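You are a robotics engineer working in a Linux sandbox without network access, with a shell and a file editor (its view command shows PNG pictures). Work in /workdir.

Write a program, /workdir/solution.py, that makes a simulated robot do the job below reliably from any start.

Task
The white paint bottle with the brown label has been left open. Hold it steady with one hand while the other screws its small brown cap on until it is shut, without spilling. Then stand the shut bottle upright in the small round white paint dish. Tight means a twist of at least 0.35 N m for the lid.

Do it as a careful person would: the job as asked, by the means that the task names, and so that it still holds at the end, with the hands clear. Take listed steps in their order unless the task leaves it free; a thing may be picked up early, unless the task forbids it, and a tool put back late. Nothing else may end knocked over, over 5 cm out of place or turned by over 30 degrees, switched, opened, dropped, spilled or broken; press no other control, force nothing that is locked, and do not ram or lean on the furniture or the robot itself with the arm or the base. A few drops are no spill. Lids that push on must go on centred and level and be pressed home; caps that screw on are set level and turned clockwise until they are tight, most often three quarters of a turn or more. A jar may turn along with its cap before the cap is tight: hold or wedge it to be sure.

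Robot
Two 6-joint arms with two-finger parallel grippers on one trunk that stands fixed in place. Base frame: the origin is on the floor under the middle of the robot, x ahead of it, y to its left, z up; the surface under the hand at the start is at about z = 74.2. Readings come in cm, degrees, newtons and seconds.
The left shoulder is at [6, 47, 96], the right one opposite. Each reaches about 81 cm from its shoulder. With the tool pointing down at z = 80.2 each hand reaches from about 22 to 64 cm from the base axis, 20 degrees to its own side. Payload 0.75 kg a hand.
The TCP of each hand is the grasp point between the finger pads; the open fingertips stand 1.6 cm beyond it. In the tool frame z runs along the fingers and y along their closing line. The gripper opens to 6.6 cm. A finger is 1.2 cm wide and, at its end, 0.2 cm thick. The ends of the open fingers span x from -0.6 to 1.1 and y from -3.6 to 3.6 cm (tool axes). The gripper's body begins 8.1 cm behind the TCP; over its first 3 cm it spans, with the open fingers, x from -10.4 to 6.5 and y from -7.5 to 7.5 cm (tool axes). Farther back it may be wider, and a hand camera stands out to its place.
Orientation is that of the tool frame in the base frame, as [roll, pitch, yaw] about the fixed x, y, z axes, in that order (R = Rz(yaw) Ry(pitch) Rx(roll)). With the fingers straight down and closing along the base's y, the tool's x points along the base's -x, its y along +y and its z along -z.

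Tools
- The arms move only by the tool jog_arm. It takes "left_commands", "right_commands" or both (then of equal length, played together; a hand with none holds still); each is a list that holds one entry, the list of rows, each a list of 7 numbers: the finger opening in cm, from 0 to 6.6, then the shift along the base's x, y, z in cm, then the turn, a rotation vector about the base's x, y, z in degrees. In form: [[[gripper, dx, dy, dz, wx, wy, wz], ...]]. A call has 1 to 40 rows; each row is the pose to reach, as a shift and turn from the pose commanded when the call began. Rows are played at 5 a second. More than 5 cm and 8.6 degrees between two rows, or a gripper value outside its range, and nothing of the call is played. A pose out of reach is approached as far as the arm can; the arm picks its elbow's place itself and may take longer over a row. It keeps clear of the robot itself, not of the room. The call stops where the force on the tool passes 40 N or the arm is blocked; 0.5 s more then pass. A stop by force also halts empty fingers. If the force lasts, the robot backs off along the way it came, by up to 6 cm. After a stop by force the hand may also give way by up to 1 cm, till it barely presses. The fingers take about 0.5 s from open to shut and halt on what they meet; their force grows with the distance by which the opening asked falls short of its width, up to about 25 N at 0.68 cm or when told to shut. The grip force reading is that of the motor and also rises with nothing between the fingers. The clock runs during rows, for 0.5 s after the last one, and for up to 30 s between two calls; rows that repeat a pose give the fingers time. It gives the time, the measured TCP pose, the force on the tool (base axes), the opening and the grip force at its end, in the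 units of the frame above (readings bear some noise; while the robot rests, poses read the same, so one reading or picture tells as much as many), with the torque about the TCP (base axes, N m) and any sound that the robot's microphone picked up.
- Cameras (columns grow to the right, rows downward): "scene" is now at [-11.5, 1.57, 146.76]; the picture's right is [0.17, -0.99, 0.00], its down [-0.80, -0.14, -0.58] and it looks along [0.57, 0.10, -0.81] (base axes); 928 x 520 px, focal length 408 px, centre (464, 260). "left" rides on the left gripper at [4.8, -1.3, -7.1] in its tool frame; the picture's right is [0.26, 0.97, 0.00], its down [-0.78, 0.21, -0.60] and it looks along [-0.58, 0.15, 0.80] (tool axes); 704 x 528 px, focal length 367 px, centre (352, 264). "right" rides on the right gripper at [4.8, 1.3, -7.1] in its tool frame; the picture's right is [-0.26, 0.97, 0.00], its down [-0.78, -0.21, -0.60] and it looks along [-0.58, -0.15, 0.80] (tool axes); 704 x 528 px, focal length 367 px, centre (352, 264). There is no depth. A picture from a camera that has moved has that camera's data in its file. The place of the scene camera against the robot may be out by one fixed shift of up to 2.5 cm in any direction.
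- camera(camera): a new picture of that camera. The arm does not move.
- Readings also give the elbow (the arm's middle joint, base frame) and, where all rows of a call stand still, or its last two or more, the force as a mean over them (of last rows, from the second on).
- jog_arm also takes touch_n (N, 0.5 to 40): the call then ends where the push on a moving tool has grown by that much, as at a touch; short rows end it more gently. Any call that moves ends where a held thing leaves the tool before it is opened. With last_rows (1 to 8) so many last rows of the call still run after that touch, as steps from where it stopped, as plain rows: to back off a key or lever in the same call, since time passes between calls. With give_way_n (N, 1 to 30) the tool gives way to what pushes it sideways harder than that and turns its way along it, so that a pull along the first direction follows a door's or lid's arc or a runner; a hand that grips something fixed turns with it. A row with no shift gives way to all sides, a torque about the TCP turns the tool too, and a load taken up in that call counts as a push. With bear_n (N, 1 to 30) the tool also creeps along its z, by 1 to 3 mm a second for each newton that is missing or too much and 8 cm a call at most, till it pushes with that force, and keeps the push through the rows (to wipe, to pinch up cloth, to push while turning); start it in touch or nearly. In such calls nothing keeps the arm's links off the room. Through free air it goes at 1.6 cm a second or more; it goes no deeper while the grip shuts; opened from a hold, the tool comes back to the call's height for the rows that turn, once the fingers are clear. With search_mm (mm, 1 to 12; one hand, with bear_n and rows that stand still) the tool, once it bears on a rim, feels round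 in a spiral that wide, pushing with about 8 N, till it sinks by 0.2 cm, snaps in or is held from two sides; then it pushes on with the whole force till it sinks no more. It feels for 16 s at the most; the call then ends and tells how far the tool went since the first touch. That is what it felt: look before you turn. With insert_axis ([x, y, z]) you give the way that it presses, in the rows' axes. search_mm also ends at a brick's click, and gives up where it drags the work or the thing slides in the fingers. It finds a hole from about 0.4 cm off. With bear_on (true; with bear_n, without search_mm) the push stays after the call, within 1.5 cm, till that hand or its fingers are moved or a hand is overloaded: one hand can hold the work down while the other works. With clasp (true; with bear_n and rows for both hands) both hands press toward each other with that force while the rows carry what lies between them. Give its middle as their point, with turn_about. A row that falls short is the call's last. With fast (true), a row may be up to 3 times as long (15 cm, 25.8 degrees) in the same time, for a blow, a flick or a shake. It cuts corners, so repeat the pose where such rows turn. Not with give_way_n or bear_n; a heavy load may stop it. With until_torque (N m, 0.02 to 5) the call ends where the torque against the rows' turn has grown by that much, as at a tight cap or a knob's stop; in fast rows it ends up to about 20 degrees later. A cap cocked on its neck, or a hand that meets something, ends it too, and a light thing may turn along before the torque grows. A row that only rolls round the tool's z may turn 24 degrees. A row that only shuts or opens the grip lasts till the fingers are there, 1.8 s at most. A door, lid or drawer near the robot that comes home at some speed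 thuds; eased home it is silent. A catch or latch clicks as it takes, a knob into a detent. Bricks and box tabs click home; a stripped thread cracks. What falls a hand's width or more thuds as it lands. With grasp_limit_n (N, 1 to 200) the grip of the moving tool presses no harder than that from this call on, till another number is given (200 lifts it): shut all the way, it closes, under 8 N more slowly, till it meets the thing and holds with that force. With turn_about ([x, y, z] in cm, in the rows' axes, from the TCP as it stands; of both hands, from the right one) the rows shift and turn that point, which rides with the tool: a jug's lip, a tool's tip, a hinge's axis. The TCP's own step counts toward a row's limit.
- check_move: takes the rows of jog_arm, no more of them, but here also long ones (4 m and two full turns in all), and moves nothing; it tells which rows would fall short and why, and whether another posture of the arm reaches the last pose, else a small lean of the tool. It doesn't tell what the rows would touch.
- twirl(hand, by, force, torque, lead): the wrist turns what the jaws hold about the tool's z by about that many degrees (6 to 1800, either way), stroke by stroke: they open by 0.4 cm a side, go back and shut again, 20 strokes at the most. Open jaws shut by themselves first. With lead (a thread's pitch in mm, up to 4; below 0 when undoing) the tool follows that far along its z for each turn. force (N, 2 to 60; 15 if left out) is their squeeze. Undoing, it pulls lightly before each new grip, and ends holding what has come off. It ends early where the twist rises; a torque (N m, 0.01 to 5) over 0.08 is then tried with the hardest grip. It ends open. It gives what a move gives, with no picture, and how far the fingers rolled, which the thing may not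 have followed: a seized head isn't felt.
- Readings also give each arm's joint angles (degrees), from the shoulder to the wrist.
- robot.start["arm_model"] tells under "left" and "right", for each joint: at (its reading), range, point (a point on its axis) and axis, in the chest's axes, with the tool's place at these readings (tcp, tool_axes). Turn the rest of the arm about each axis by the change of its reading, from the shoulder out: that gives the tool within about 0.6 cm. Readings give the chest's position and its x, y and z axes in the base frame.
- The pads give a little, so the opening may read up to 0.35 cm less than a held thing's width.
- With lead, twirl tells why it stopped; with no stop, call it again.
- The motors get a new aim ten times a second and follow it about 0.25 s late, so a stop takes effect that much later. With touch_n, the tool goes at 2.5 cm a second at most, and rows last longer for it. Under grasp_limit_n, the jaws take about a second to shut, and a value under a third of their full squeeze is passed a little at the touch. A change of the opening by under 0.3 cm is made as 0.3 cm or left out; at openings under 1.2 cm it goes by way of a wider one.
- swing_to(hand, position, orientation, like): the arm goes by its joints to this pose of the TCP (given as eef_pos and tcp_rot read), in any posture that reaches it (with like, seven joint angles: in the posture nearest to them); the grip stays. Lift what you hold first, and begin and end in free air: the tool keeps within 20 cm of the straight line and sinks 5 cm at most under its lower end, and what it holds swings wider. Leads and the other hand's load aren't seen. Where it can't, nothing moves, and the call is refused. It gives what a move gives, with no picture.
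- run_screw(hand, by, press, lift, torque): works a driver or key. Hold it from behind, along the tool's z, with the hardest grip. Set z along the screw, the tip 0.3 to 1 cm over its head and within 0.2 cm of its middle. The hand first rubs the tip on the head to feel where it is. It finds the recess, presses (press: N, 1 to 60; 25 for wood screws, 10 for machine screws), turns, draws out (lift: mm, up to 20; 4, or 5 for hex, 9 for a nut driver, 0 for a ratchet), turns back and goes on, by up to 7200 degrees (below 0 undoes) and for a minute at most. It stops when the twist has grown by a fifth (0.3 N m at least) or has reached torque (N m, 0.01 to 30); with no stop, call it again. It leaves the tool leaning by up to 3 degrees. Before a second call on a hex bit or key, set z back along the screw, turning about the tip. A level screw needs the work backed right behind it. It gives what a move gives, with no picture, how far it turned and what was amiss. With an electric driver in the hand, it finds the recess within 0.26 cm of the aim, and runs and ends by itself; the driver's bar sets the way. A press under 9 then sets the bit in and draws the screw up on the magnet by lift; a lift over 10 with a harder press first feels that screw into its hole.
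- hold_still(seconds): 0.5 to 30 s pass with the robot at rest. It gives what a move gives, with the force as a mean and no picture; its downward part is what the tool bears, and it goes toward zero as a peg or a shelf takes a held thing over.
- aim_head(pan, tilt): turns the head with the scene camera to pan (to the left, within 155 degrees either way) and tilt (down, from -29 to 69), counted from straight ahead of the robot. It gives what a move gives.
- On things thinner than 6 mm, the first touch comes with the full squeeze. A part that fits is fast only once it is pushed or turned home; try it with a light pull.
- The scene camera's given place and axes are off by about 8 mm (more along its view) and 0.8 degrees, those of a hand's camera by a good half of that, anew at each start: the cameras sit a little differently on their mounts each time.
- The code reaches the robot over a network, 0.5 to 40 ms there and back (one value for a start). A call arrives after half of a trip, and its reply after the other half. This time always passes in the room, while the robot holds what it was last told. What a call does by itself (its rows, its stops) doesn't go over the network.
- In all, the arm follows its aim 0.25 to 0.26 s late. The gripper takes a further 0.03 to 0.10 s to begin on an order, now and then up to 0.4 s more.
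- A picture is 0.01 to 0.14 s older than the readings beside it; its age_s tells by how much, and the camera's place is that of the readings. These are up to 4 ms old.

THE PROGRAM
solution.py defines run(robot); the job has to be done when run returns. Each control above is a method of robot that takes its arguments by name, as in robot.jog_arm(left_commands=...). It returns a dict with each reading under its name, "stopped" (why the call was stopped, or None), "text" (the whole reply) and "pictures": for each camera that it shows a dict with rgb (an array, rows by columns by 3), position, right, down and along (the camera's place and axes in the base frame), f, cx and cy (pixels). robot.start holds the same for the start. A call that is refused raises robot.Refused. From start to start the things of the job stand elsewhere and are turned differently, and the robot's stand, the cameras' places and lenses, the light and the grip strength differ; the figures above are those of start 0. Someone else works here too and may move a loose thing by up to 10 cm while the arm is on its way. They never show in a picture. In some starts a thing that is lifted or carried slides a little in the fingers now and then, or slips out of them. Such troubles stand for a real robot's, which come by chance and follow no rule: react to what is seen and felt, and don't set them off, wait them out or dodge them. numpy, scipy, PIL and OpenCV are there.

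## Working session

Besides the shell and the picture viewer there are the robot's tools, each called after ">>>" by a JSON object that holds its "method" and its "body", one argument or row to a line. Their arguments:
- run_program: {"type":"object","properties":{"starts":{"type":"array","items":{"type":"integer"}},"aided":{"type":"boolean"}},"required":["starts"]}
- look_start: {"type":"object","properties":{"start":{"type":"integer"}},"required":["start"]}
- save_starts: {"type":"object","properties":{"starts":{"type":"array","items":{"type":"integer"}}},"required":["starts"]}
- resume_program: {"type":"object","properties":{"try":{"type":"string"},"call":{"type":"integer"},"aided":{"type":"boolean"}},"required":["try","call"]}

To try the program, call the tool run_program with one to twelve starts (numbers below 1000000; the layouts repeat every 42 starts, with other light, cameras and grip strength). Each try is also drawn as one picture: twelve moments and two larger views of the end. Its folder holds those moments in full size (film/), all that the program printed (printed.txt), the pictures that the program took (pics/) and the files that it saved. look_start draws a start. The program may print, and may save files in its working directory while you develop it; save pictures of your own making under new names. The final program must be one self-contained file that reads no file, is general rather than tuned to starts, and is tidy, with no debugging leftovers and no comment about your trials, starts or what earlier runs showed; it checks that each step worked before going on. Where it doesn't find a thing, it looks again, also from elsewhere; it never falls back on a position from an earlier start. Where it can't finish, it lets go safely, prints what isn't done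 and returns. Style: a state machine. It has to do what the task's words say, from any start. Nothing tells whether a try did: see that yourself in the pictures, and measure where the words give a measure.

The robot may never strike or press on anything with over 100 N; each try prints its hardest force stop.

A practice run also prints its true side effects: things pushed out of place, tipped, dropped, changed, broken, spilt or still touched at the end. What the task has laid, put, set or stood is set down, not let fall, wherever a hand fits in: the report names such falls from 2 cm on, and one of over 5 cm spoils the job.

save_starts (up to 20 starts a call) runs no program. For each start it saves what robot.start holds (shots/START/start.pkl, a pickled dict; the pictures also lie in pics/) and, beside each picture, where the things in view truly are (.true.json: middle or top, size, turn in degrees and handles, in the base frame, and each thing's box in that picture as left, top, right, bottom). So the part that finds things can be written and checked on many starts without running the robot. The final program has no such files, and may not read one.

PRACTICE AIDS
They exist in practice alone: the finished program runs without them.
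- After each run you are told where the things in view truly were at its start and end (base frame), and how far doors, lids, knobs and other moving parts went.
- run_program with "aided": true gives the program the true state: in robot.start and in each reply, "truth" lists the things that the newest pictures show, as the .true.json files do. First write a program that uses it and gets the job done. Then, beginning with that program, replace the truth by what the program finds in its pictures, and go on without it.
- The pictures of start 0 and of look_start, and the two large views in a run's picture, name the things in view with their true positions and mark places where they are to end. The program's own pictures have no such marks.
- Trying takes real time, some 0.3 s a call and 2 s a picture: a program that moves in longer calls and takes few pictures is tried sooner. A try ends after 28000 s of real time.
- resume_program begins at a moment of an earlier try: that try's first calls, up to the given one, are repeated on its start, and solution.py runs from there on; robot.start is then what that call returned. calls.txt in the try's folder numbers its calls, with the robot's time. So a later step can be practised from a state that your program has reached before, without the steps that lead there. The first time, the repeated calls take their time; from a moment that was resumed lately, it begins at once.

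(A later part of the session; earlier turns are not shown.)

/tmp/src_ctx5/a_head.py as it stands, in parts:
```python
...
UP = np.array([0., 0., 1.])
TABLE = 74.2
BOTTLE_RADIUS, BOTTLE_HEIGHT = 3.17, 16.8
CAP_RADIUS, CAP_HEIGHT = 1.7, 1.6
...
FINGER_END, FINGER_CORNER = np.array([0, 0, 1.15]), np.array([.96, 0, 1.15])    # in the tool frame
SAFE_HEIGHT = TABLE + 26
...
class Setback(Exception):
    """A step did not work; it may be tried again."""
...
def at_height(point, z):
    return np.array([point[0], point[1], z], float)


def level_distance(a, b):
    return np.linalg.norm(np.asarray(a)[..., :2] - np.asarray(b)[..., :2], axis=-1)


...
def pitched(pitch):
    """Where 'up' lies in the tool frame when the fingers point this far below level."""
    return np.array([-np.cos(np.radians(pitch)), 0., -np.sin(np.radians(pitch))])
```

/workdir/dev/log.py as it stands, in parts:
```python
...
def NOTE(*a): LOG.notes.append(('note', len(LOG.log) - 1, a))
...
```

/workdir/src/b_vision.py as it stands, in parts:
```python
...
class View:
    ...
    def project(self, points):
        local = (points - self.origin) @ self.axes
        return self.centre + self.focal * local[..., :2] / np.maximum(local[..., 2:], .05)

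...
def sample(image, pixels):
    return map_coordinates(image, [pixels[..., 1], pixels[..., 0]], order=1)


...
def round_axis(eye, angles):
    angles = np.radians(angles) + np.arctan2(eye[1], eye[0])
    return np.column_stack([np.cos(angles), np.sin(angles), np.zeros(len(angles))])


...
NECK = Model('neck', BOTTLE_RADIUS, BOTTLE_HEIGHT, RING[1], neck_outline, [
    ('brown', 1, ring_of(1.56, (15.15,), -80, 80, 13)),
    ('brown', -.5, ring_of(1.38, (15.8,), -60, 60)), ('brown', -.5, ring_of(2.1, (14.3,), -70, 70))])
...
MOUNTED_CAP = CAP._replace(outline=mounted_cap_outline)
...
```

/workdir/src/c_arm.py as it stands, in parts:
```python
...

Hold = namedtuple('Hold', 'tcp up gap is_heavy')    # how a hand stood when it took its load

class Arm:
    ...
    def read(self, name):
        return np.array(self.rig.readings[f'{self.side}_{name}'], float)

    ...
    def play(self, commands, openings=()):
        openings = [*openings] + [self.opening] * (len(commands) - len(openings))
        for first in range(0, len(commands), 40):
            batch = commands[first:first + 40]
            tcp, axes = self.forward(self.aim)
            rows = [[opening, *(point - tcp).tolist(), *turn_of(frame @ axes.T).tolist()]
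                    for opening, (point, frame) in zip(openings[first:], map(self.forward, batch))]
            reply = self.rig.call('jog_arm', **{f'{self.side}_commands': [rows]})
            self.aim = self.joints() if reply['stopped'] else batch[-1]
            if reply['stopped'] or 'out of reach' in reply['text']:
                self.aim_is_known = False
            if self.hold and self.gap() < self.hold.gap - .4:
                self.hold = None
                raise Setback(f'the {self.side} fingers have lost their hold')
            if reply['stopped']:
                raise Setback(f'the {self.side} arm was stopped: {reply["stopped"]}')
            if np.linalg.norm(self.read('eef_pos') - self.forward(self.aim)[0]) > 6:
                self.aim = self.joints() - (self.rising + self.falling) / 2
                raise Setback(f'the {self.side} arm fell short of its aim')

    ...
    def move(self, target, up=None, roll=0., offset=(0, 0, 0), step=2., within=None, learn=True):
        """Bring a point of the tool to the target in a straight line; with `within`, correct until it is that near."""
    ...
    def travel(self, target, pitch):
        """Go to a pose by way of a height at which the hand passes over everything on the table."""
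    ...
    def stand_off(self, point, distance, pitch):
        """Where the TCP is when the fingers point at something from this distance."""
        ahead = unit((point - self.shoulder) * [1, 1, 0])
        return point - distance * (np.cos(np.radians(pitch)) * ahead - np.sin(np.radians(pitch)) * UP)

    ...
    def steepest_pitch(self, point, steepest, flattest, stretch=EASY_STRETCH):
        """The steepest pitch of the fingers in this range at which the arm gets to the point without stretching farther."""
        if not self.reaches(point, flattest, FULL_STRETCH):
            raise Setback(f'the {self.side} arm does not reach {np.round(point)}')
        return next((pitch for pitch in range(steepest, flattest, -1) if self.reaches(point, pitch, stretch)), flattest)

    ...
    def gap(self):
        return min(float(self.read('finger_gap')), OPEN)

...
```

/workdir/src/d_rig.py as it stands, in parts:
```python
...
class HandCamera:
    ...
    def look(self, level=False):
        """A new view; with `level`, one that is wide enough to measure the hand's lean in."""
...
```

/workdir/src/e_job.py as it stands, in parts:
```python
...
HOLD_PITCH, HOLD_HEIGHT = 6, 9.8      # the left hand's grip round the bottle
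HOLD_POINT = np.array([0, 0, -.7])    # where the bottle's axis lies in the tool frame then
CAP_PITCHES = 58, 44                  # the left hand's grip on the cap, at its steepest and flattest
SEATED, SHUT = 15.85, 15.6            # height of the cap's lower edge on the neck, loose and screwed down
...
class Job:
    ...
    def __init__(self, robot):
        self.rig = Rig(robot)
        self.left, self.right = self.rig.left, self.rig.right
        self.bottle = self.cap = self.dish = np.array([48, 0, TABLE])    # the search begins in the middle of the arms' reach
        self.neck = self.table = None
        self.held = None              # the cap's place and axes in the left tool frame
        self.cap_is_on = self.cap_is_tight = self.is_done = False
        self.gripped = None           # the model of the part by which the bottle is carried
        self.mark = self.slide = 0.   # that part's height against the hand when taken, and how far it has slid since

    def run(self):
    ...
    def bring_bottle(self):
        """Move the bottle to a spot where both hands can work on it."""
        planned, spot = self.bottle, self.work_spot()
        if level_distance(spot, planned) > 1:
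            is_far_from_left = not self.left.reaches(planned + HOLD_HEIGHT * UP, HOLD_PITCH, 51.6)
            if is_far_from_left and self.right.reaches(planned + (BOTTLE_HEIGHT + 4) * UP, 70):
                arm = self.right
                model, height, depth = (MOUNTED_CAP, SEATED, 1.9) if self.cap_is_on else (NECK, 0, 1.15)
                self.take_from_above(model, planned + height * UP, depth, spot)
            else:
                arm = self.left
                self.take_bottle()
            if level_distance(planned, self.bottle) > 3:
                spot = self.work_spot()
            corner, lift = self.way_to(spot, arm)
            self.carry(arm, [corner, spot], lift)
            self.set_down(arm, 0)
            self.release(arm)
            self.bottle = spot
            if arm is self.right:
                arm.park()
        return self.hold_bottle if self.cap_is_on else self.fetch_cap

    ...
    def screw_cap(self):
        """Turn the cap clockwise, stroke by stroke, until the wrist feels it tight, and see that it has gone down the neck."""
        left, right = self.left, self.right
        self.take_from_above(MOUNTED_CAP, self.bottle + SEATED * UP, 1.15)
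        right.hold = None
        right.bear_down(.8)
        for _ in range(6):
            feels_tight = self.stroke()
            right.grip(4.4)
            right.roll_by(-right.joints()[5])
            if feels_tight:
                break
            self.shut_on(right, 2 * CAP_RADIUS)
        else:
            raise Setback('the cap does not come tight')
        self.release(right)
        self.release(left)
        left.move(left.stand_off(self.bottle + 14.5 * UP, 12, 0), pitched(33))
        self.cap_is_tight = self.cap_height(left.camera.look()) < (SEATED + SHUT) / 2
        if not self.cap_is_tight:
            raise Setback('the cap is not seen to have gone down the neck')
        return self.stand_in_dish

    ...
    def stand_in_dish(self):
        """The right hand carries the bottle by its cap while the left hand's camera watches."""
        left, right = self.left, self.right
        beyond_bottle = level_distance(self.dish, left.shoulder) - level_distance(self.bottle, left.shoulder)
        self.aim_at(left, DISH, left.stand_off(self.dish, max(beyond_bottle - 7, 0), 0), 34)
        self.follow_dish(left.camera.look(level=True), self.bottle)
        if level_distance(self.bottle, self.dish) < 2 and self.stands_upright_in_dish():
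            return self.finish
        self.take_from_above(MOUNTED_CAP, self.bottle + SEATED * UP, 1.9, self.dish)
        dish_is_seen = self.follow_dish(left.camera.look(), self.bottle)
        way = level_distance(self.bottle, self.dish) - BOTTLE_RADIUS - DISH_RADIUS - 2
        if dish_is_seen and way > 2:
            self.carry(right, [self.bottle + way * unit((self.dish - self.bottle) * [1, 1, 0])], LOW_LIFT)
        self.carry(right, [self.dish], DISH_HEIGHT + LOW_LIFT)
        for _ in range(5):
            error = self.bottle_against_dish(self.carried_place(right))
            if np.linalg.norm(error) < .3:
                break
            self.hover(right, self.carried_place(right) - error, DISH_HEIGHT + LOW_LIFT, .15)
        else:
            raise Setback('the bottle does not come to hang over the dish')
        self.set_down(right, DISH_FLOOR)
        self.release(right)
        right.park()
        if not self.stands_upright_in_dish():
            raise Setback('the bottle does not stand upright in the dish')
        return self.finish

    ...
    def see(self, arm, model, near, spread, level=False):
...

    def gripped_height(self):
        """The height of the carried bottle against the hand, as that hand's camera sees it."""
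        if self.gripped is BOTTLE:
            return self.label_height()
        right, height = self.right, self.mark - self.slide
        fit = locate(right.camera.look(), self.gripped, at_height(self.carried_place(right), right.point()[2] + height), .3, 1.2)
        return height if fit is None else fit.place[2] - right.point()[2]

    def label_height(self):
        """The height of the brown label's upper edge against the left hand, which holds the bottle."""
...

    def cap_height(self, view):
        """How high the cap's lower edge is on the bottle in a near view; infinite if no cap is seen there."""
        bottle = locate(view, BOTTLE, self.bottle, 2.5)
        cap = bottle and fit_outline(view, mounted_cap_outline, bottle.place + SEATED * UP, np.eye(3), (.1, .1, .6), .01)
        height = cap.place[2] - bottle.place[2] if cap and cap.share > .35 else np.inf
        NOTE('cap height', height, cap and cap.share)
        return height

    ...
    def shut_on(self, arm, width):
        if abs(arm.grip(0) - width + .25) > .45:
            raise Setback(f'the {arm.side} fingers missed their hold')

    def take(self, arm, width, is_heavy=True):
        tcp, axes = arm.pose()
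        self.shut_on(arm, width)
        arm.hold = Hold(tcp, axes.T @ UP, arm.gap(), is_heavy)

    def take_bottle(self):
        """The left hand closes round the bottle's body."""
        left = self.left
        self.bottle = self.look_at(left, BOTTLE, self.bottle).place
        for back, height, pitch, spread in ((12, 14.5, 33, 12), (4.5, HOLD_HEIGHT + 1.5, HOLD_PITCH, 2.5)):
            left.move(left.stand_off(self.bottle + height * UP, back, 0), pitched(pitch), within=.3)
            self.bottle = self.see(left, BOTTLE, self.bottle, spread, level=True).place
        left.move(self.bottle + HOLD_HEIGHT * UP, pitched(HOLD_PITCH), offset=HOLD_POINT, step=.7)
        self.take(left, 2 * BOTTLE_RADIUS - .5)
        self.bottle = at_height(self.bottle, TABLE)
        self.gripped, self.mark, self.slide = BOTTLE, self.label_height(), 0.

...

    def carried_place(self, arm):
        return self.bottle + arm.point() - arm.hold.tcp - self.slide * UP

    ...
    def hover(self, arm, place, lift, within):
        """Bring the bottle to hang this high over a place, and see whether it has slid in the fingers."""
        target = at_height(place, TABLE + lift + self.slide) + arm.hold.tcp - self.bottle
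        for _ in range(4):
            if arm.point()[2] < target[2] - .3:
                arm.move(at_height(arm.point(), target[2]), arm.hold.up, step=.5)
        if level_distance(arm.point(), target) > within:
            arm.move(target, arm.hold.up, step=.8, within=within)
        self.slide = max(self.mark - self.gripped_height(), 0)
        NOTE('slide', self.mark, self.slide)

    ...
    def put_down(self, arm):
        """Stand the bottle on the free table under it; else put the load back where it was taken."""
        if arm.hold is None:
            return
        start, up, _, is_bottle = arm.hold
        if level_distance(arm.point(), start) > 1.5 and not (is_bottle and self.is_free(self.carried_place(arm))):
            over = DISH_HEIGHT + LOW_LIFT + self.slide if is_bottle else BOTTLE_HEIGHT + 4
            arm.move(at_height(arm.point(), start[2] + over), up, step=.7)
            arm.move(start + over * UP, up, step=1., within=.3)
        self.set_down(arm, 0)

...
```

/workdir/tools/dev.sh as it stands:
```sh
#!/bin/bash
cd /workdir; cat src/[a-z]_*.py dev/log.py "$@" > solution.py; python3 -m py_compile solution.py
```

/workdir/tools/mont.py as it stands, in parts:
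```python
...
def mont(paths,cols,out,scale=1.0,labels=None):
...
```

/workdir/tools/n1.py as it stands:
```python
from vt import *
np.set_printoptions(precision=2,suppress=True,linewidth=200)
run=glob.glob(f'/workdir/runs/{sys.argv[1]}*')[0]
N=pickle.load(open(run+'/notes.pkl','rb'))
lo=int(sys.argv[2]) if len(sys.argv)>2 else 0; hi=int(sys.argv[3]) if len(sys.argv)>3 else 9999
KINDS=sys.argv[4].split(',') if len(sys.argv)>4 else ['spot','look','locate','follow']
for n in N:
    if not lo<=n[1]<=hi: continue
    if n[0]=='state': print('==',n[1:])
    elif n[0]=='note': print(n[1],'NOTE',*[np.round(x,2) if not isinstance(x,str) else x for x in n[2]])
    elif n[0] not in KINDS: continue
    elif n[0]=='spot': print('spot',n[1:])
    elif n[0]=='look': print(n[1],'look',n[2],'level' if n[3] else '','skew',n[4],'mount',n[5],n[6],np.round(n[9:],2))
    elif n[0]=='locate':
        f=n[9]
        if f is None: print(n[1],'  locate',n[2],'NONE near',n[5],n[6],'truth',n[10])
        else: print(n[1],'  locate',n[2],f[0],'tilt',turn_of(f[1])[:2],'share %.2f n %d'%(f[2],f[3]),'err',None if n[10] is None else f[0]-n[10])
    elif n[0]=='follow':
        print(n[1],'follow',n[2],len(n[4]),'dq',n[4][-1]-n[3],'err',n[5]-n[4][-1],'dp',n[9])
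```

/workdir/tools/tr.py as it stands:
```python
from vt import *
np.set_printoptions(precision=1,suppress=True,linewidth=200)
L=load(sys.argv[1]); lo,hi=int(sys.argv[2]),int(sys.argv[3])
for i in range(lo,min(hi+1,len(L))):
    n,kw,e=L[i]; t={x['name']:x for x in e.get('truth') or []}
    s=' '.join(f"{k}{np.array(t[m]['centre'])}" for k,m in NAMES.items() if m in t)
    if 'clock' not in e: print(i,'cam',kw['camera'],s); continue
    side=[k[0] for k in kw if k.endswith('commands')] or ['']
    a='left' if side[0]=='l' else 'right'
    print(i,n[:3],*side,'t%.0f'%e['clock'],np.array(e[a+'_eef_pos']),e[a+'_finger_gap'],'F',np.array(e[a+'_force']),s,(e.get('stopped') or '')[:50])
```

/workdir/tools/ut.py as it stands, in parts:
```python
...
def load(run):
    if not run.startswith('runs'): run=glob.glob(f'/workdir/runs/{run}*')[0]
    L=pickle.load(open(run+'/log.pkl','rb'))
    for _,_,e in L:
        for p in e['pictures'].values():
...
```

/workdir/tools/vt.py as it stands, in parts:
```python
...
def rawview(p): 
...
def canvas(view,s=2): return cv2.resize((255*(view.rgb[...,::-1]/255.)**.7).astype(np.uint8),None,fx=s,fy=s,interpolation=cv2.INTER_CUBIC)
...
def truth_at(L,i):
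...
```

View /workdir/runs/036_start215/film.png

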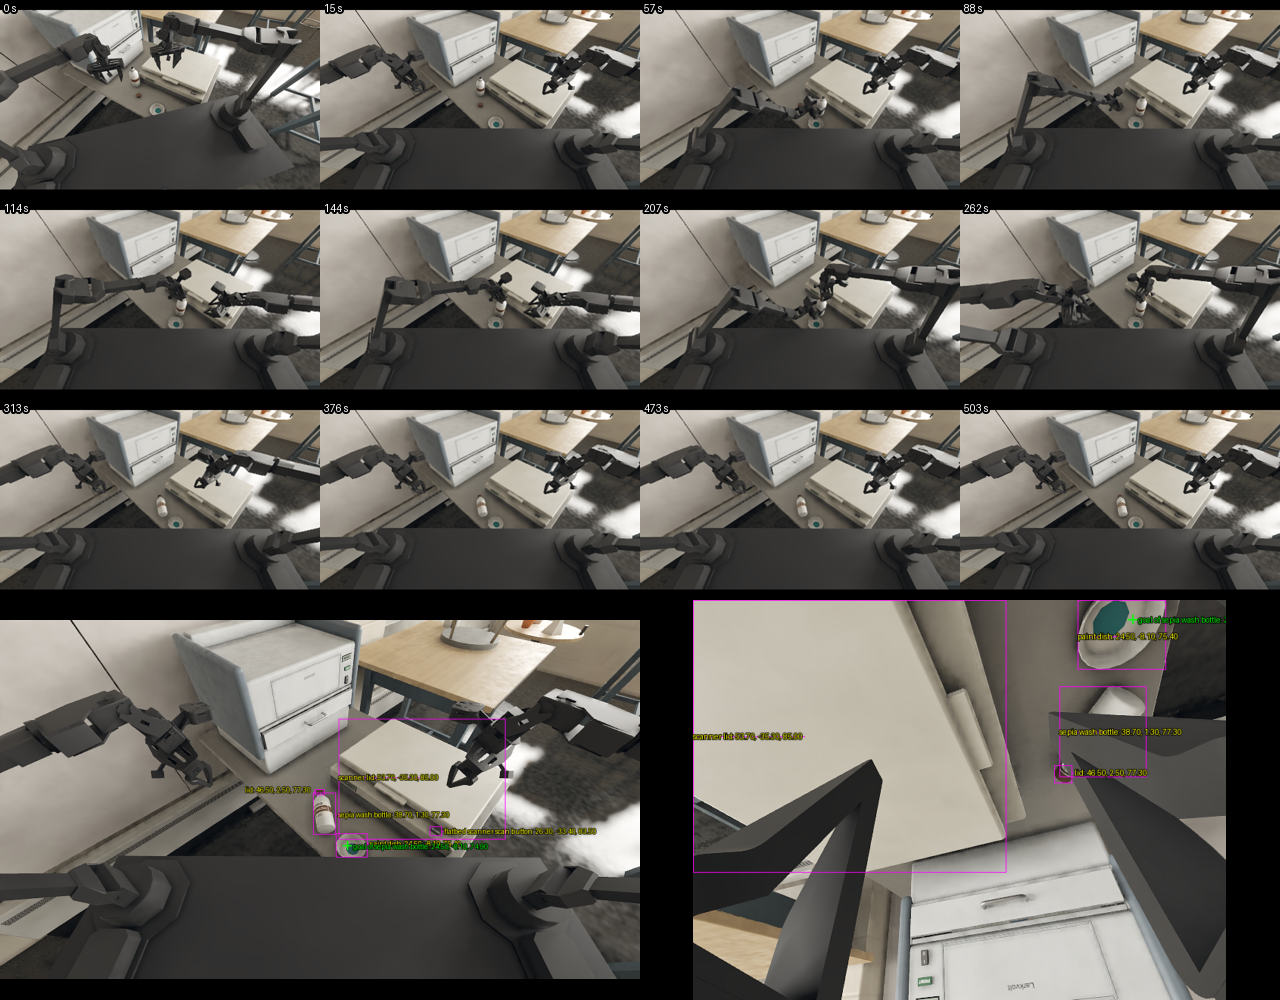

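```bash
cd /workdir && cp -r src src_036 && python3 - <<'EOF'
p='src/e_job.py'; s=open(p).read()
def rep(a,b):
    global s
    assert s.count(a)==1,a
    s=s.replace(a,b)
def between(a,b): return s[s.index(a):s.index(b)]
rep('''HOLD_POINT = np.array([0, 0, -.7])    # where the bottle's axis lies in the tool frame then
''','''TOP_GRIP_HEIGHT = 9.                  # how far down the right fingertips reach, past the neck, to carry it
GRIP_POINTS = {'left': np.array([0, 0, -.7]), 'right': np.array([.45, 0, 1.15])}    # the bottle's axis in the tool frame
''')
rep('''        self.gripped = None           # the model of the part by which the bottle is carried
        self.mark = self.slide = 0.   # that part's height against the hand when taken, and how far it has slid since
''','''        self.mark = self.slide = 0.   # the label's height against the hand that took the bottle, and how far it has slid since
''')
rep('''                model, height, depth = (MOUNTED_CAP, SEATED, 1.9) if self.cap_is_on else (NECK, 0, 1.15)
                self.take_from_above(model, planned + height * UP, depth, spot)
''','''                self.take_from_above(spot)
''')
rep('''        self.take_from_above(MOUNTED_CAP, self.bottle + SEATED * UP, 1.15)
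        right.hold = None
''','''        self.centre_on_neck(90)
        self.shut_on(right, 2 * CAP_RADIUS)
''')
rep('self.take_from_above(MOUNTED_CAP, self.bottle + SEATED * UP, 1.9, self.dish)','self.take_from_above(self.dish)')
rep('The right hand carries the bottle by its cap while','The right hand carries the bottle while')
rep(between('    def gripped_height(self):','    def cap_height(self, view):'),'''    def label_height(self, arm):
        """The height of the brown label's upper edge against the hand that holds the bottle."""
        view, axis, heights = arm.camera.look(), arm.point(GRIP_POINTS[arm.side]), np.arange(-6, 1.5, .05)
        front = axis + BOTTLE_RADIUS * round_axis(view.origin - axis, np.linspace(-35, 35, 29))
        pixels = view.project(front + heights[:, None, None] * UP)
        redness = np.ma.array(sample(view.redness, pixels), mask=sample(view.clear, pixels) < 1)
        steps = np.ma.median(redness[:-6] - redness[6:], axis=1).filled(0)
        NOTE('label', heights[3 + steps.argmax()], steps.max(), view.origin, view.axes, axis)
        return heights[3 + steps.argmax()] if steps.max() > .07 else heights[0]

''')
rep(between("        left.move(self.bottle + HOLD_HEIGHT * UP, pitched(HOLD_PITCH), offset=HOLD_POINT","    def carried_place(self, arm):"),
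'''        left.move(self.bottle + HOLD_HEIGHT * UP, pitched(HOLD_PITCH), offset=GRIP_POINTS['left'], step=.7)
        self.close_on_body(left, 2 * BOTTLE_RADIUS - .5)

    def centre_on_neck(self, pitch):
        """Bring the open right fingers down beside the cap or the bare neck."""
        right = self.right
        model, height = (MOUNTED_CAP, SHUT if self.cap_is_tight else SEATED) if self.cap_is_on else (NECK, 0)
        place = self.bottle + height * UP
        if level_distance(right.point(), place) > 3:
            hover_pitch = right.steepest_pitch(at_height(place, SAFE_HEIGHT), pitch, 50)
            right.travel(right.stand_off(at_height(place, SAFE_HEIGHT), 2, 0), hover_pitch)
            place = self.see(right, model, place, 3, level=True).place
        for clearance, within in ((1., .15), (-1.15, .05)):
            right.move(place + (model.height + clearance) * UP, pitched(pitch), offset=FINGER_END, step=.7, within=within)
            place = self.see(right, model, place, 2, level=clearance > 0).place
        if level_distance(right.point(FINGER_END), place) > .08:
            right.move(place + (model.height + clearance) * UP, pitched(pitch), offset=FINGER_END, step=.7, within=within)
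        self.bottle = place - height * UP

    def take_from_above(self, goal):
        """The right hand reaches down past the neck and closes on the body, leaning as far as it must to reach the goal too."""
        right, point = self.right, GRIP_POINTS['right']
        pitch = min(right.steepest_pitch(at_height(end, TABLE + BOTTLE_HEIGHT + 4), 90, 55) for end in (self.bottle, goal))
        self.centre_on_neck(pitch)
        right.move(self.bottle + 13 * UP, pitched(pitch), offset=point, step=.7, within=.07)
        right.move(self.bottle + TOP_GRIP_HEIGHT * UP, pitched(pitch), offset=point, step=.5)
        NOTE('down', right.point(point) - self.bottle)
        if right.point(point)[2] > self.bottle[2] + TOP_GRIP_HEIGHT + 1:
            raise Setback('the right fingers do not get past the bottle\\'s shoulder')
        self.close_on_body(right, 2 * BOTTLE_RADIUS)

    def close_on_body(self, arm, width):
        self.take(arm, width)
        self.bottle, self.mark, self.slide = at_height(self.bottle, TABLE), self.label_height(arm), 0.

''')
rep('self.slide = max(self.mark - self.gripped_height(), 0)','self.slide = max(self.mark - self.label_height(arm), 0)')
open(p,'w').write(s)
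p='src/c_arm.py'; s=open(p).read()
rep('if self.hold and self.gap() < self.hold.gap - .4:','if self.hold and self.gap() < 2:')
rep("Hold = namedtuple('Hold', 'tcp up gap is_heavy')","Hold = namedtuple('Hold', 'tcp up is_heavy')")
open(p,'w').write(s)
p='src/e_job.py'; s=open(p).read()
rep('Hold(tcp, axes.T @ UP, arm.gap(), is_heavy)','Hold(tcp, axes.T @ UP, is_heavy)')
rep('start, up, _, is_bottle = arm.hold','start, up, is_bottle = arm.hold')
open(p,'w').write(s)
EOF
grep -n "HOLD_POINT\|gripped\|hold.gap\|NECK_RADIUS" src/*.py; tools/dev.sh
```

```text
src/b_vision.py:187:NECK_RADIUS, MOUTH_RADIUS = 1.4, 1.265
src/b_vision.py:210:    outline.arc(eye, NECK_RADIUS, RING[1], -70, 70, 'brown', -round_axis(eye, np.linspace(-70, 70, 16)))
```

>>> {"method": "run_program", "body": {
  "starts": [211,215,202,203],
  "aided": true
}}

```text
start 211: the program ran to its end; ended at 321 s after 169 calls; force stops 0; side effects: none; picture: runs/037_start211/film.png
truly, at the start (base frame, cm): sepia wash bottle middle [44.3, -7.2, 82.6], turned 82.0 degrees; paint dish middle [30.1, -13.9, 75.4], turned 178.0 degrees; flatbed scanner scan button middle [40.4, -26.3, 83.5], slid to -0.0 (shut 0.0, open 0.2); lid middle [54.4, 9.2, 75.0], turned -45.0 degrees; scanner lid middle [67.8, -28.2, 85.0], turned to -0.0 degrees (shut 0.0, open 80.0)
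truly, at the end (base frame, cm): sepia wash bottle middle [30.4, -13.4, 83.0], turned 79.0 degrees; paint dish middle [30.1, -13.9, 75.4], turned 178.0 degrees; lid middle [30.4, -13.4, 91.0], turned 17.0 degrees; flatbed scanner scan button middle [40.4, -26.3, 83.5], slid to -0.0 (shut 0.0, open 0.2)
truly, parts that move: flatbed scanner scan button slides from 0 (shut) to 2 (open) mm: -0 at the start, -0 to -0 on the way, -0 at the end; scanner lid turns from 0 (shut) to 80 (open) degrees: -0 at the start, -0 to -0 on the way, -0 at the end

start 215: the program ran to its end; ended at 683 s after 398 calls; force stops 0; side effects: none; picture: runs/037_start215/film.png
truly, at the start (base frame, cm): sepia wash bottle middle [52.7, 2.1, 82.6], turned 53.0 degrees; paint dish middle [24.5, -8.1, 75.4], turned -92.0 degrees; flatbed scanner scan button middle [26.3, -33.4, 83.5], slid to -0.0 (shut 0.0, open 0.2); lid middle [40.3, 2.1, 75.0], turned -45.0 degrees; scanner lid middle [53.7, -35.3, 85.0], turned to -0.0 degrees (shut 0.0, open 80.0)
truly, at the end (base frame, cm): sepia wash bottle middle [24.6, -7.9, 83.0], turned 52.0 degrees; paint dish middle [24.5, -8.1, 75.4], turned -92.0 degrees; flatbed scanner scan button middle [26.3, -33.4, 83.5], slid to -0.0 (shut 0.0, open 0.2); lid middle [24.6, -7.9, 91.0], turned 51.0 degrees; scanner lid middle [53.7, -35.3, 85.0], turned to -0.0 degrees (shut 0.0, open 80.0)
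truly, parts that move: flatbed scanner scan button slides from 0 (shut) to 2 (open) mm: -0 at the start, -0 to -0 on the way, -0 at the end; scanner lid turns from 0 (shut) to 80 (open) degrees: -0 at the start, -0 to -0 on the way, -0 at the end; printer paper drawer slides from 0 (shut) to 306 (open) mm: 0 at the start, 0 to 0 on the way, 0 at the end; printer power switch turns from -7 (shut) to 7 (open) degrees: 7 at the start, 7 to 7 on the way, 7 at the end; printer print button slides from 0 (shut) to 2 (open) mm: -0 at the start, -0 to -0 on the way, -0 at the end
bring_bottle: the bottle slides in the fingers
stand_in_dish: the bottle slides in the fingers
stand_in_dish: the bottle does not come to hang over the dish
stand_in_dish: the bottle does not come to hang over the dish

start 202: the program ran to its end; ended at 337 s after 187 calls; force stops 0; side effects: none; picture: runs/037_start202/film.png
truly, at the start (base frame, cm): sepia wash bottle middle [45.8, 12.4, 82.6], turned 147.0 degrees; paint dish middle [39.2, 1.3, 75.4], turned 149.0 degrees; flatbed scanner scan button middle [44.0, -22.8, 83.5], slid to -0.0 (shut 0.0, open 0.2)
truly, at the end (base frame, cm): sepia wash bottle middle [39.0, 1.4, 83.0], turned 123.0 degrees; paint dish middle [39.2, 1.3, 75.4], turned 149.0 degrees; flatbed scanner scan button middle [44.0, -22.8, 83.5], slid to -0.0 (shut 0.0, open 0.2); lid middle [39.0, 1.4, 91.0], turned 17.0 degrees
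truly, parts that move: flatbed scanner scan button slides from 0 (shut) to 2 (open) mm: -0 at the start, -0 to -0 on the way, -0 at the end; scanner lid turns from 0 (shut) to 80 (open) degrees: -0 at the start, -0 to -0 on the way, -0 at the end

start 203: the program ran to its end; ended at 328 s after 177 calls; force stops 0; side effects: none; picture: runs/037_start203/film.png
truly, at the start (base frame, cm): sepia wash bottle middle [44.3, -19.4, 82.6], turned -72.0 degrees; paint dish middle [30.5, -14.6, 75.4], turned -2.0 degrees; flatbed scanner scan button middle [47.5, -26.3, 83.5], slid to -0.0 (shut 0.0, open 0.2); lid middle [61.5, 9.2, 75.0], turned -45.0 degrees
truly, at the end (base frame, cm): sepia wash bottle middle [30.7, -14.4, 83.0], turned -53.0 degrees; paint dish middle [30.5, -14.6, 75.4], turned -2.0 degrees; lid middle [30.7, -14.4, 91.0], turned 30.0 degrees; flatbed scanner scan button middle [47.5, -26.3, 83.5], slid to -0.0 (shut 0.0, open 0.2)
truly, parts that move: flatbed scanner scan button slides from 0 (shut) to 2 (open) mm: -0 at the start, -0 to -0 on the way, -0 at the end; scanner lid turns from 0 (shut) to 80 (open) degrees: -0 at the start, -0 to -0 on the way, -0 at the end
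```

```bash
cd /workdir/tools && cat > q12.py <<'EOF'
# label measure against truth
from vt import *
import os
np.set_printoptions(precision=2,suppress=True,linewidth=220)
for r in [r for a in sys.argv[1:] for r in sorted(glob.glob(f'/workdir/runs/{a}*'))]:
    run=os.path.basename(r); N=pickle.load(open(r+'/notes.pkl','rb')); L=load(run)
    print('#',run); out=[]
    for n in N:
        if n[0]=='note' and n[2][0]=='down': out.append(f'\n   down{n[2][1]}')
        if n[0]=='note' and n[2][0]=='label':
            i=n[1]; side=L[i][1]['camera']; T=truth_at(L,i)[0]
            e=[x[2] for x in L[:i+1] if 'clock' in x[2]][-1]
            if side=='right':
                tilt=np.degrees(np.hypot(*(T['c']-T['b'])[:2])/8) if level_distance(T['c'],T['b'])<4 else -1
                out.append('[%d m%.2f t%.2f s%.2f g%.1f z%.1f a%.0f]'%(i,n[2][1],T['b'][2]+8.06-n[2][5][2],n[2][2],e['right_finger_gap'],T['b'][2]-74.2,tilt))
    print(*out)
EOF
python3 q12.py 037; cat > v7.py <<'EOF'
from vt import *
ims=[]
for a in sys.argv[1:]:
    run,i=a.split(':'); i=int(i); L=load(run); N=pickle.load(open(f'/workdir/runs/{run}/notes.pkl','rb'))
    p=list(L[i][2]['pictures'].values())[0]; v=rawview(p); im=canvas(v,1)
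    for n in N:
        if n[0]=='note' and n[2][0]=='label' and n[1]==i:
            v.origin,v.axes=n[2][3],n[2][4]; ax=n[2][5]
            for q in v.project(ax+n[2][1]*UP+BOTTLE_RADIUS*round_axis(v.origin-ax,np.linspace(-35,35,15))): cv2.circle(im,(int(q[0]),int(q[1])),1,(0,255,0),-1)
    ims.append(cv2.resize(im,(704,528)))
mont(ims,3 if len(ims)!=4 else 2,'/workdir/view/a.png',.8,labels=sys.argv[1:])
EOF
```

```text
# 037_start202

   down[-0.01 -0.05  8.99] [159 m-0.35 t-1.42 s0.23 g5.8 z-0.0 a0] [162 m-0.35 t-1.46 s0.24 g5.8 z1.3 a0] [164 m-0.35 t-1.40 s0.24 g5.8 z1.7 a1] [166 m-0.35 t-1.41 s0.24 g5.8 z3.2 a0] [168 m-0.35 t-1.46 s0.25 g5.8 z3.5 a1] [170 m-0.35 t-1.41 s0.25 g5.8 z3.5 a1] [175 m-0.35 t-1.43 s0.24 g5.8 z2.9 a1]
# 037_start203

   down[0.02 0.   8.96] [22 m-1.25 t-1.24 s0.13 g5.8 z-0.0 a-1] [24 m-1.20 t-1.24 s0.14 g5.8 z1.3 a-1] [26 m-1.20 t-1.24 s0.14 g5.8 z1.7 a-1] [28 m-1.25 t-1.28 s0.13 g5.8 z1.2 a-1] [30 m-1.25 t-1.25 s0.14 g5.8 z1.1 a-1] [32 m-1.25 t-1.24 s0.14 g5.8 z1.0 a-1] 
   down[-0.05  0.02  9.06] [154 m-0.95 t-1.21 s0.16 g5.8 z-0.0 a0] [157 m-0.90 t-1.18 s0.17 g5.8 z3.7 a0] [159 m-0.90 t-1.19 s0.11 g5.8 z3.6 a0] [161 m-0.85 t-1.21 s0.10 g5.8 z3.6 a1] [165 m-0.90 t-1.21 s0.10 g5.8 z3.5 a1]
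# 037_start211

   down[0.09 0.02 9.05] [150 m-1.95 t-0.82 s0.03 g6.0 z-0.0 a0] [153 m-1.75 t-0.83 s0.05 g6.0 z4.0 a1] [155 m-1.80 t-0.96 s0.02 g6.0 z3.4 a1] [157 m-1.95 t-0.98 s0.02 g6.0 z3.4 a1]
# 037_start215

   down[ 0.01 -0.12  8.95] [204 m-0.00 t-1.21 s0.10 g5.8 z-0.0 a1] [207 m-5.55 t-4.02 s0.03 g5.8 z0.9 a0] 
   down[ 0.01 -0.02  9.13] [238 m-0.85 t-1.38 s0.08 g5.8 z-0.0 a0] [241 m-1.65 t-2.08 s0.09 g5.8 z2.5 a1] [244 m-1.55 t-2.13 s0.07 g5.8 z3.4 a0] [247 m-1.70 t-2.30 s0.06 g5.8 z7.7 a0] [252 m-1.80 t-2.36 s0.11 g5.8 z7.5 a0] [257 m-1.70 t-2.34 s0.06 g5.8 z3.6 a0] [262 m-1.75 t-2.29 s0.07 g5.8 z7.7 a0] [267 m-1.80 t-2.37 s0.11 g5.8 z7.4 a0] [271 m-2.30 t-2.67 s0.05 g5.8 z3.1 a1] 
   down[-0.07 -0.06  8.99] [302 m-0.15 t-1.28 s0.10 g5.8 z-0.0 a1] [305 m-0.15 t-1.26 s0.12 g5.8 z3.5 a1] [307 m-0.10 t-1.24 s0.07 g5.8 z3.3 a1] [309 m-0.15 t-1.30 s0.09 g5.8 z3.4 a1] [314 m-0.15 t-1.28 s0.09 g5.8 z3.4 a0] [320 m-0.15 t-1.28 s0.08 g5.8 z3.5 a1] [324 m-0.15 t-1.26 s0.08 g5.8 z3.2 a0] [328 m-0.15 t-1.30 s0.08 g5.8 z3.1 a1] [332 m-0.10 t-1.25 s0.08 g5.8 z3.2 a0] 
   down[0.02 0.01 8.95] [366 m-0.60 t-1.22 s0.09 g5.8 z-0.0 a0] [369 m-0.55 t-1.20 s0.11 g5.8 z3.7 a0] [371 m-1.15 t-1.80 s0.08 g5.8 z3.0 a1] [373 m-1.15 t-1.79 s0.07 g5.8 z3.4 a0] [377 m-1.25 t-1.82 s0.07 g5.8 z3.2 a1] [382 m-1.25 t-1.87 s0.12 g5.8 z8.0 a0] [386 m-1.20 t-1.78 s0.07 g5.8 z3.7 a1]
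```

```bash
cd /workdir/tools && python3 v7.py 037_start211:150 037_start215:204 037_start215:207 037_start215:247 037_start202:164 037_start203:24; python3 tr.py 037_start215 238 272 | cut -c1-150
```

```text
238 cam right b[ 34.3 -11.   82.6] c[ 34.3 -11.   90.6] d[24.5 -8.1 75.4]
239 cam left b[ 34.3 -11.   82.6] c[ 34.3 -11.   90.6] d[24.5 -8.1 75.4]
240 jog r t433 [ 34.5 -10.7  88. ] 5.81 F [-1.2 -1.6 -8.4] b[ 34.2 -11.2  85.1] c[ 34.3 -11.1  93.1] d[24.5 -8.1 75.4] 
241 cam right b[ 34.2 -11.2  85.1] c[ 34.3 -11.1  93.1] d[24.5 -8.1 75.4]
242 jog r t435 [ 34.4 -10.8  88.8] 5.81 F [-1.5 -2.9 -9. ] b[ 34.1 -11.2  85.9] c[ 34.2 -11.2  93.9] d[24.5 -8.1 75.4] 
243 jog r t438 [29.7 -8.5 89. ] 5.81 F [ 3.9  7.1 -6.4] b[29.5 -9.  86. ] c[29.5 -9.  94. ] d[24.5 -8.1 75.4] 
244 cam right b[29.5 -9.  86. ] c[29.5 -9.  94. ] d[24.5 -8.1 75.4]
245 jog r t442 [29.9 -8.5 93.4] 5.81 F [ 4.6  5.5 -4.1] b[29.6 -9.  90.5] c[29.6 -9.  98.4] d[24.5 -8.1 75.4] 
246 jog r t445 [24.8 -7.  93.5] 5.81 F [ 2.3  3.3 -4.9] b[24.5 -7.5 90.3] c[24.5 -7.5 98.2] d[24.5 -8.1 75.4] 
247 cam right b[24.5 -7.5 90.3] c[24.5 -7.5 98.2] d[24.5 -8.1 75.4]
248 cam scene b[24.5 -7.5 90.3] c[24.5 -7.5 98.2] d[24.5 -8.1 75.4]
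249 cam left b[24.5 -7.5 90.3] c[24.5 -7.5 98.2] d[24.5 -8.1 75.4]
250 jog r t448 [22.3 -6.6 93.3] 5.81 F [ 4.6 14.6 -1.8] b[22.1 -7.1 90.1] c[22.1 -7.1 98.1] d[24.5 -8.1 75.4] 
251 jog r t450 [22.3 -6.7 93.3] 5.81 F [-0.2  5.  -5.1] b[22.  -7.2 90.1] c[22.  -7.2 98.1] d[24.5 -8.1 75.4] 
252 cam right b[22.  -7.2 90.1] c[22.  -7.2 98.1] d[24.5 -8.1 75.4]
253 cam scene b[22.  -7.2 90.1] c[22.  -7.2 98.1] d[24.5 -8.1 75.4]
254 cam left b[22.  -7.2 90.1] c[22.  -7.2 98.1] d[24.5 -8.1 75.4]
255 jog r t454 [24.8 -7.4 89.7] 5.81 F [-0.7 -0.5 -3.1] b[24.6 -8.  86.5] c[24.6 -8.  94.4] d[24.5 -8.1 75.4] 
256 jog r t456 [24.9 -7.4 89.4] 5.81 F [ 0.9  3.2 -2.7] b[24.6 -8.  86.2] c[24.6 -8.  94.2] d[24.5 -8.1 75.4] 
257 cam right b[24.6 -8.  86.2] c[24.6 -8.  94.2] d[24.5 -8.1 75.4]
258 cam scene b[24.6 -8.  86.2] c[24.6 -8.  94.2] d[24.5 -8.1 75.4]
259 cam left b[24.6 -8.  86.2] c[24.6 -8.  94.2] d[24.5 -8.1 75.4]
260 jog r t460 [24.9 -7.5 93.1] 5.81 F [ 1.8  4.3 -3.3] b[24.6 -8.  89.9] c[24.7 -8.  97.9] d[24.5 -8.1 75.4] 
261 jog r t461 [24.7 -7.2 93.4] 5.81 F [ 3.4  8.6 -0.7] b[24.4 -7.7 90.3] c[24.4 -7.7 98.2] d[24.5 -8.1 75.4] 
262 cam right b[24.4 -7.7 90.3] c[24.4 -7.7 98.2] d[24.5 -8.1 75.4]
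263 cam scene b[24.4 -7.7 90.2] c[24.4 -7.7 98.2] d[24.5 -8.1 75.4]
264 cam left b[24.4 -7.6 90.2] c[24.4 -7.6 98.2] d[24.5 -8.1 75.4]
265 jog r t464 [22.  -6.9 93.2] 5.81 F [-3.7 -6.9 -8.9] b[21.8 -7.4 90. ] c[21.8 -7.3 97.9] d[24.5 -8.1 75.4] 
266 jog r t466 [22.2 -6.8 93.2] 5.81 F [ 0.7  2.5 -5. ] b[22.  -7.3 90. ] c[22.  -7.3 98. ] d[24.5 -8.1 75.4] 
267 cam right b[22.  -7.3 90. ] c[22.  -7.3 98. ] d[24.5 -8.1 75.4]
268 cam scene b[22.  -7.3 90. ] c[22.  -7.3 98. ] d[24.5 -8.1 75.4]
269 cam left b[22.  -7.3 90. ] c[22.  -7.3 98. ] d[24.5 -8.1 75.4]
270 jog r t470 [24.8 -7.5 89.2] 5.81 F [-1.3 -3.  -3.9] b[24.5 -8.1 85.7] c[24.5 -8.  93.7] d[24.5 -8.1 75.4] 
271 cam right b[24.5 -8.1 85.7] c[24.5 -8.  93.7] d[24.5 -8.1 75.4]
272 jog r t473 [24.9 -7.6 93.1] 5.81 F [ 2.5  5.4 -3.5] b[24.6 -8.1 89.6] c[24.6 -8.  97.6] d[24.5 -8.1 75.4] 
```

View /workdir/view/a.png

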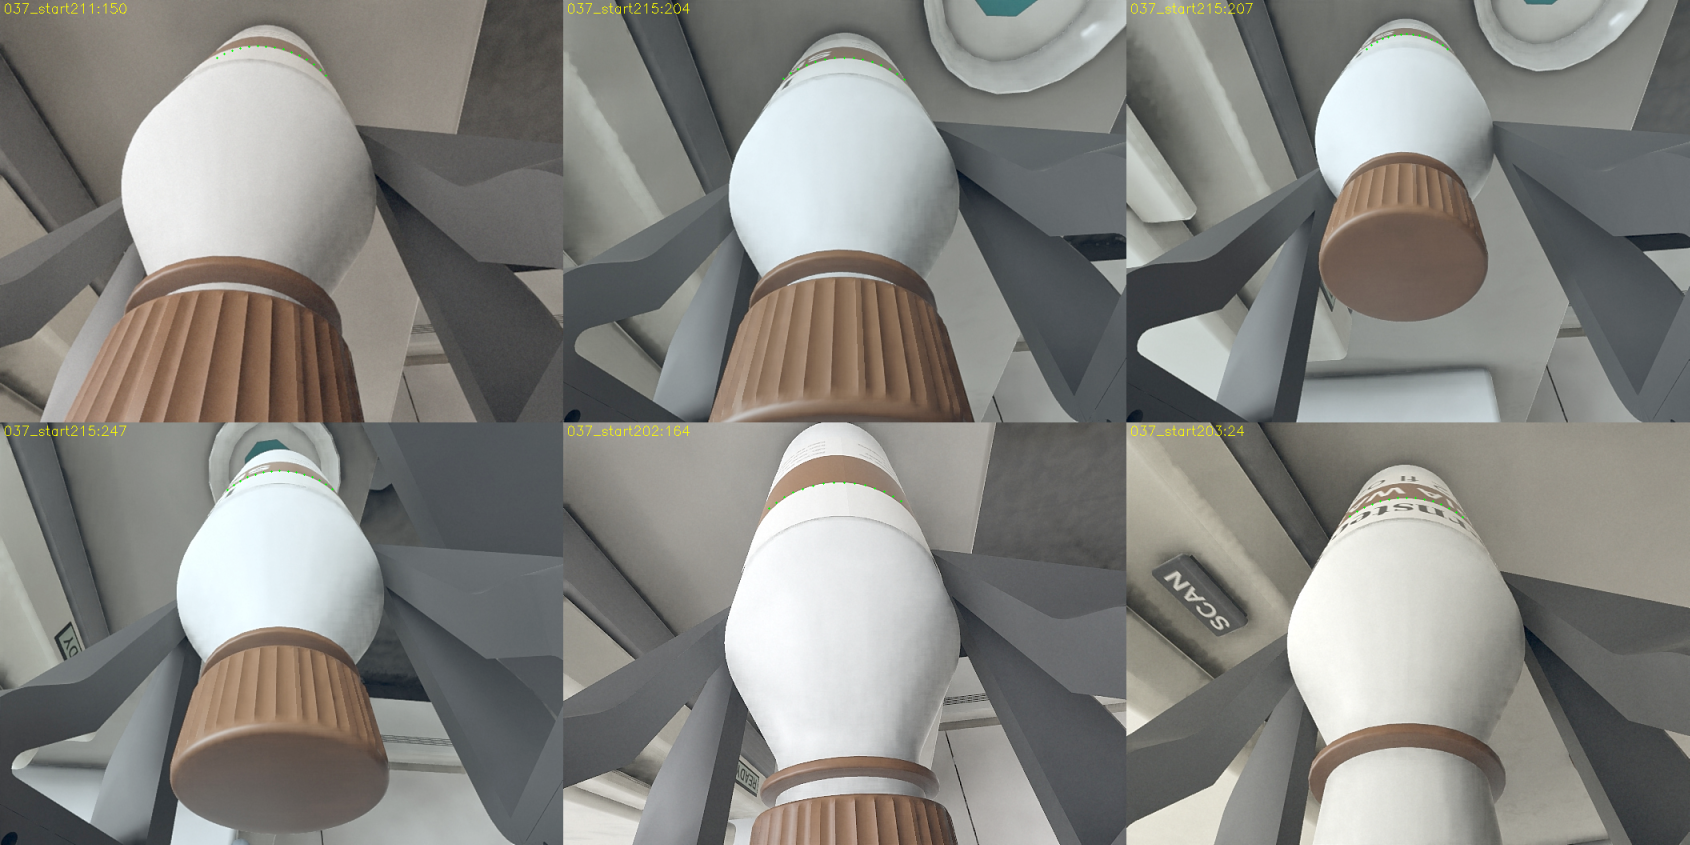

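```bash
cd /workdir/tools && cat > q13.py <<'EOF'
from vt import *
import os
np.set_printoptions(precision=2,suppress=True,linewidth=220)
lo,hi=int(sys.argv[2]),int(sys.argv[3])
for r in sorted(glob.glob(f'/workdir/runs/{sys.argv[1]}*')):
    run=os.path.basename(r); N=pickle.load(open(r+'/notes.pkl','rb')); L=load(run); print('#',run)
    for n in N:
        if not lo<=n[1]<=hi: continue
        if n[0]=='note' and n[2][0]=='dish': print(n[1],L[n[1]][1]['camera'][:1],'off',n[2][1][:2],'near z %.1f'%(n[2][2][2]-74.2),end=' | ')
        if n[0]=='note' and n[2][0]=='dish solved':
            T=truth_at(L,n[1])[0]; print('solved',n[2][1],'true',(T['b']-T['d']))
EOF
python3 q13.py 037_start215 295 400; python3 q13.py 037_start211 0 400;  python3 q13.py 037_start20 0 400; python3 n1.py 037_start215 308 323 locate | cut -c1-140
```

```text
# 037_start215
311 l off [-0.26  1.13] near z 3.4 | 311 l off [0.04 0.63] near z 3.4 | solved [-0.33  1.17  0.4 ] true [0.   0.6  3.35]
316 l off [ 0.36 -0.43] near z 3.4 | solved [ 0.36 -0.43  0.  ] true [ 0.4  -0.5   3.35]
322 l off [-0.14 -0.84] near z 3.5 | 322 l off [-0.06 -0.02] near z 3.5 | solved [ 0.26 -0.93 -0.65] true [ 0.   -0.1   3.45]
326 l off [-0.76  1.21] near z 3.2 | 326 l off [-0.45  0.91] near z 3.2 | solved [-0.73  1.23  0.23] true [-0.4   0.8   3.15]
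330 l off [ 0.21 -0.31] near z 3.1 | solved [ 0.21 -0.31  0.  ] true [ 0.2  -0.4   3.05]
375 l off [-0.01  0.45] near z 3.4 | 375 l off [0.11 0.67] near z 3.4 | solved [ 0.16  0.43 -0.19] true [0.1  0.6  3.35]
379 l off [ 2.51 -0.63] near z -1.6 | solved [ 2.51 -0.63  0.  ] true [0.   0.3  3.15]
384 l off [-2.44  0.87] near z 8.0 | 384 l off [-2.49  0.77] near z 8.0 | solved [-2.51  0.88  0.07] true [-2.5   1.    7.95]
388 l off [0.07 0.07] near z 3.7 | 388 l off [0.08 0.21] near z 3.7 | solved [ 0.14  0.05 -0.12] true [0.1  0.2  3.65]
397 l off [-0.13  0.49] near z 0.4 | 397 l off [-0.    0.27] near z 0.4 | solved [-0.16  0.51  0.2 ] true [0.1  0.2  0.35]
# 037_start211
159 l off [0.05 0.18] near z 3.6 | 159 l off [0.02 0.3 ] near z 3.6 | solved [ 0.1   0.16 -0.11] true [0.1  0.2  3.35]
168 l off [0.39 0.56] near z 0.4 | 168 l off [0.24 0.51] near z 0.4 | solved [0.27 0.58 0.07] true [0.3  0.5  0.35]
# 037_start202
172 l off [0.97 0.4 ] near z 3.5 | 172 l off [0.95 0.32] near z 3.5 | solved [0.9  0.4  0.07] true [0.7  0.4  3.45]
177 l off [-0.05 -0.17] near z 2.9 | 177 l off [-0.05 -0.11] near z 2.9 | solved [-0.01 -0.17 -0.06] true [-0.2  -0.1   2.85]
186 l off [-0.07  0.09] near z 0.4 | 186 l off [-0.14  0.06] near z 0.4 | solved [-0.13  0.09  0.03] true [-0.2   0.1   0.35]
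# 037_start203
163 l off [0.1  0.53] near z 3.6 | 163 l off [0.17 0.37] near z 3.6 | solved [0.06 0.55 0.12] true [0.1  0.5  3.55]
167 l off [0.15 0.07] near z 3.5 | 167 l off [ 0.25 -0.15] near z 3.5 | solved [0.09 0.09 0.17] true [0.2  0.   3.45]
176 l off [0.23 0.37] near z 0.4 | solved [ 0.23  0.37 -0.  ] true [0.2  0.2  0.35]
309 NOTE label -0.15 0.09 [ 21.69 -11.19  96.31] [[-0.78  0.51  0.38]
 [ 0.63  0.62  0.47]
 [ 0.01  0.6  -0.8 ]] [24.65 -7.47 86.96]
309 NOTE slide -0.15 0.0
310   locate bottle [23.26 -6.8  79.28] tilt [ 0. -0.] share 0.59 n 38 err [-1.24  0.7   1.68]
310   locate dish [26.19 -8.71 70.79] tilt [0. 0.] share 0.67 n 26 err [ 1.69 -0.61 -3.46]
311 NOTE dish [-0.26  1.13  3.45] [24.63 -7.37 77.65]
311   locate bottle [25.   -7.84 77.27] tilt [-0.  0.] share 0.77 n 49 err [ 0.5  -0.34 -0.33]
311   locate dish [24.5  -7.3  74.87] tilt [-0.  0.] share 0.90 n 57 err [0.   0.8  0.62]
311 NOTE dish [0.04 0.63 3.45] [24.63 -7.37 77.65]
311 NOTE dish solved [-0.33  1.17  0.4 ]
314 NOTE label -0.15 0.09 [ 21.99 -12.22  96.34] [[-0.77  0.51  0.38]
 [ 0.64  0.62  0.46]
 [ 0.    0.6  -0.8 ]] [24.98 -8.62 86.94]
314 NOTE slide -0.15 0.0
315   locate bottle [23.57 -7.99 79.21] tilt [ 0. -0.] share 0.59 n 38 err [-1.33  0.61  1.61]
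315   locate dish NONE near [24.5  -7.3  74.87] 12 truth [24.5  -8.1  74.25]
316   locate bottle [25.42 -9.17 77.08] tilt [-0.  0.] share 0.77 n 49 err [ 0.52 -0.57 -0.52]
316   locate dish [24.47 -7.23 74.95] tilt [-0.  0.] share 0.91 n 59 err [-0.03  0.87  0.7 ]
316 NOTE dish [ 0.36 -0.43  3.43] [24.96 -8.51 77.63]
316 NOTE dish solved [ 0.36 -0.43  0.  ]
320 NOTE label -0.15 0.08 [ 21.69 -11.84  96.45] [[-0.77  0.51  0.37]
 [ 0.63  0.62  0.46]
 [ 0.01  0.59 -0.8 ]] [24.57 -8.2  87.04]
320 NOTE slide -0.15 0.0
321   locate bottle [23.34 -7.63 79.07] tilt [ 0. -0.] share 0.64 n 41 err [-1.16  0.57  1.37]
321   locate dish [26.04 -7.51 70.65] tilt [-0.  0.] share 0.60 n 27 err [ 1.54  0.59 -3.6 ]
322 NOTE dish [-0.14 -0.84  3.53] [24.57 -8.09 77.73]
322   locate bottle [24.99 -8.76 77.17] tilt [-0.  0.] share 0.75 n 48 err [ 0.49 -0.56 -0.53]
322   locate dish [24.49 -7.28 74.9 ] tilt [-0.  0.] share 0.95 n 62 err [-0.01  0.82  0.65]
322 NOTE dish [-0.06 -0.02  3.53] [24.57 -8.09 77.73]
322 NOTE dish solved [ 0.26 -0.93 -0.65]
```

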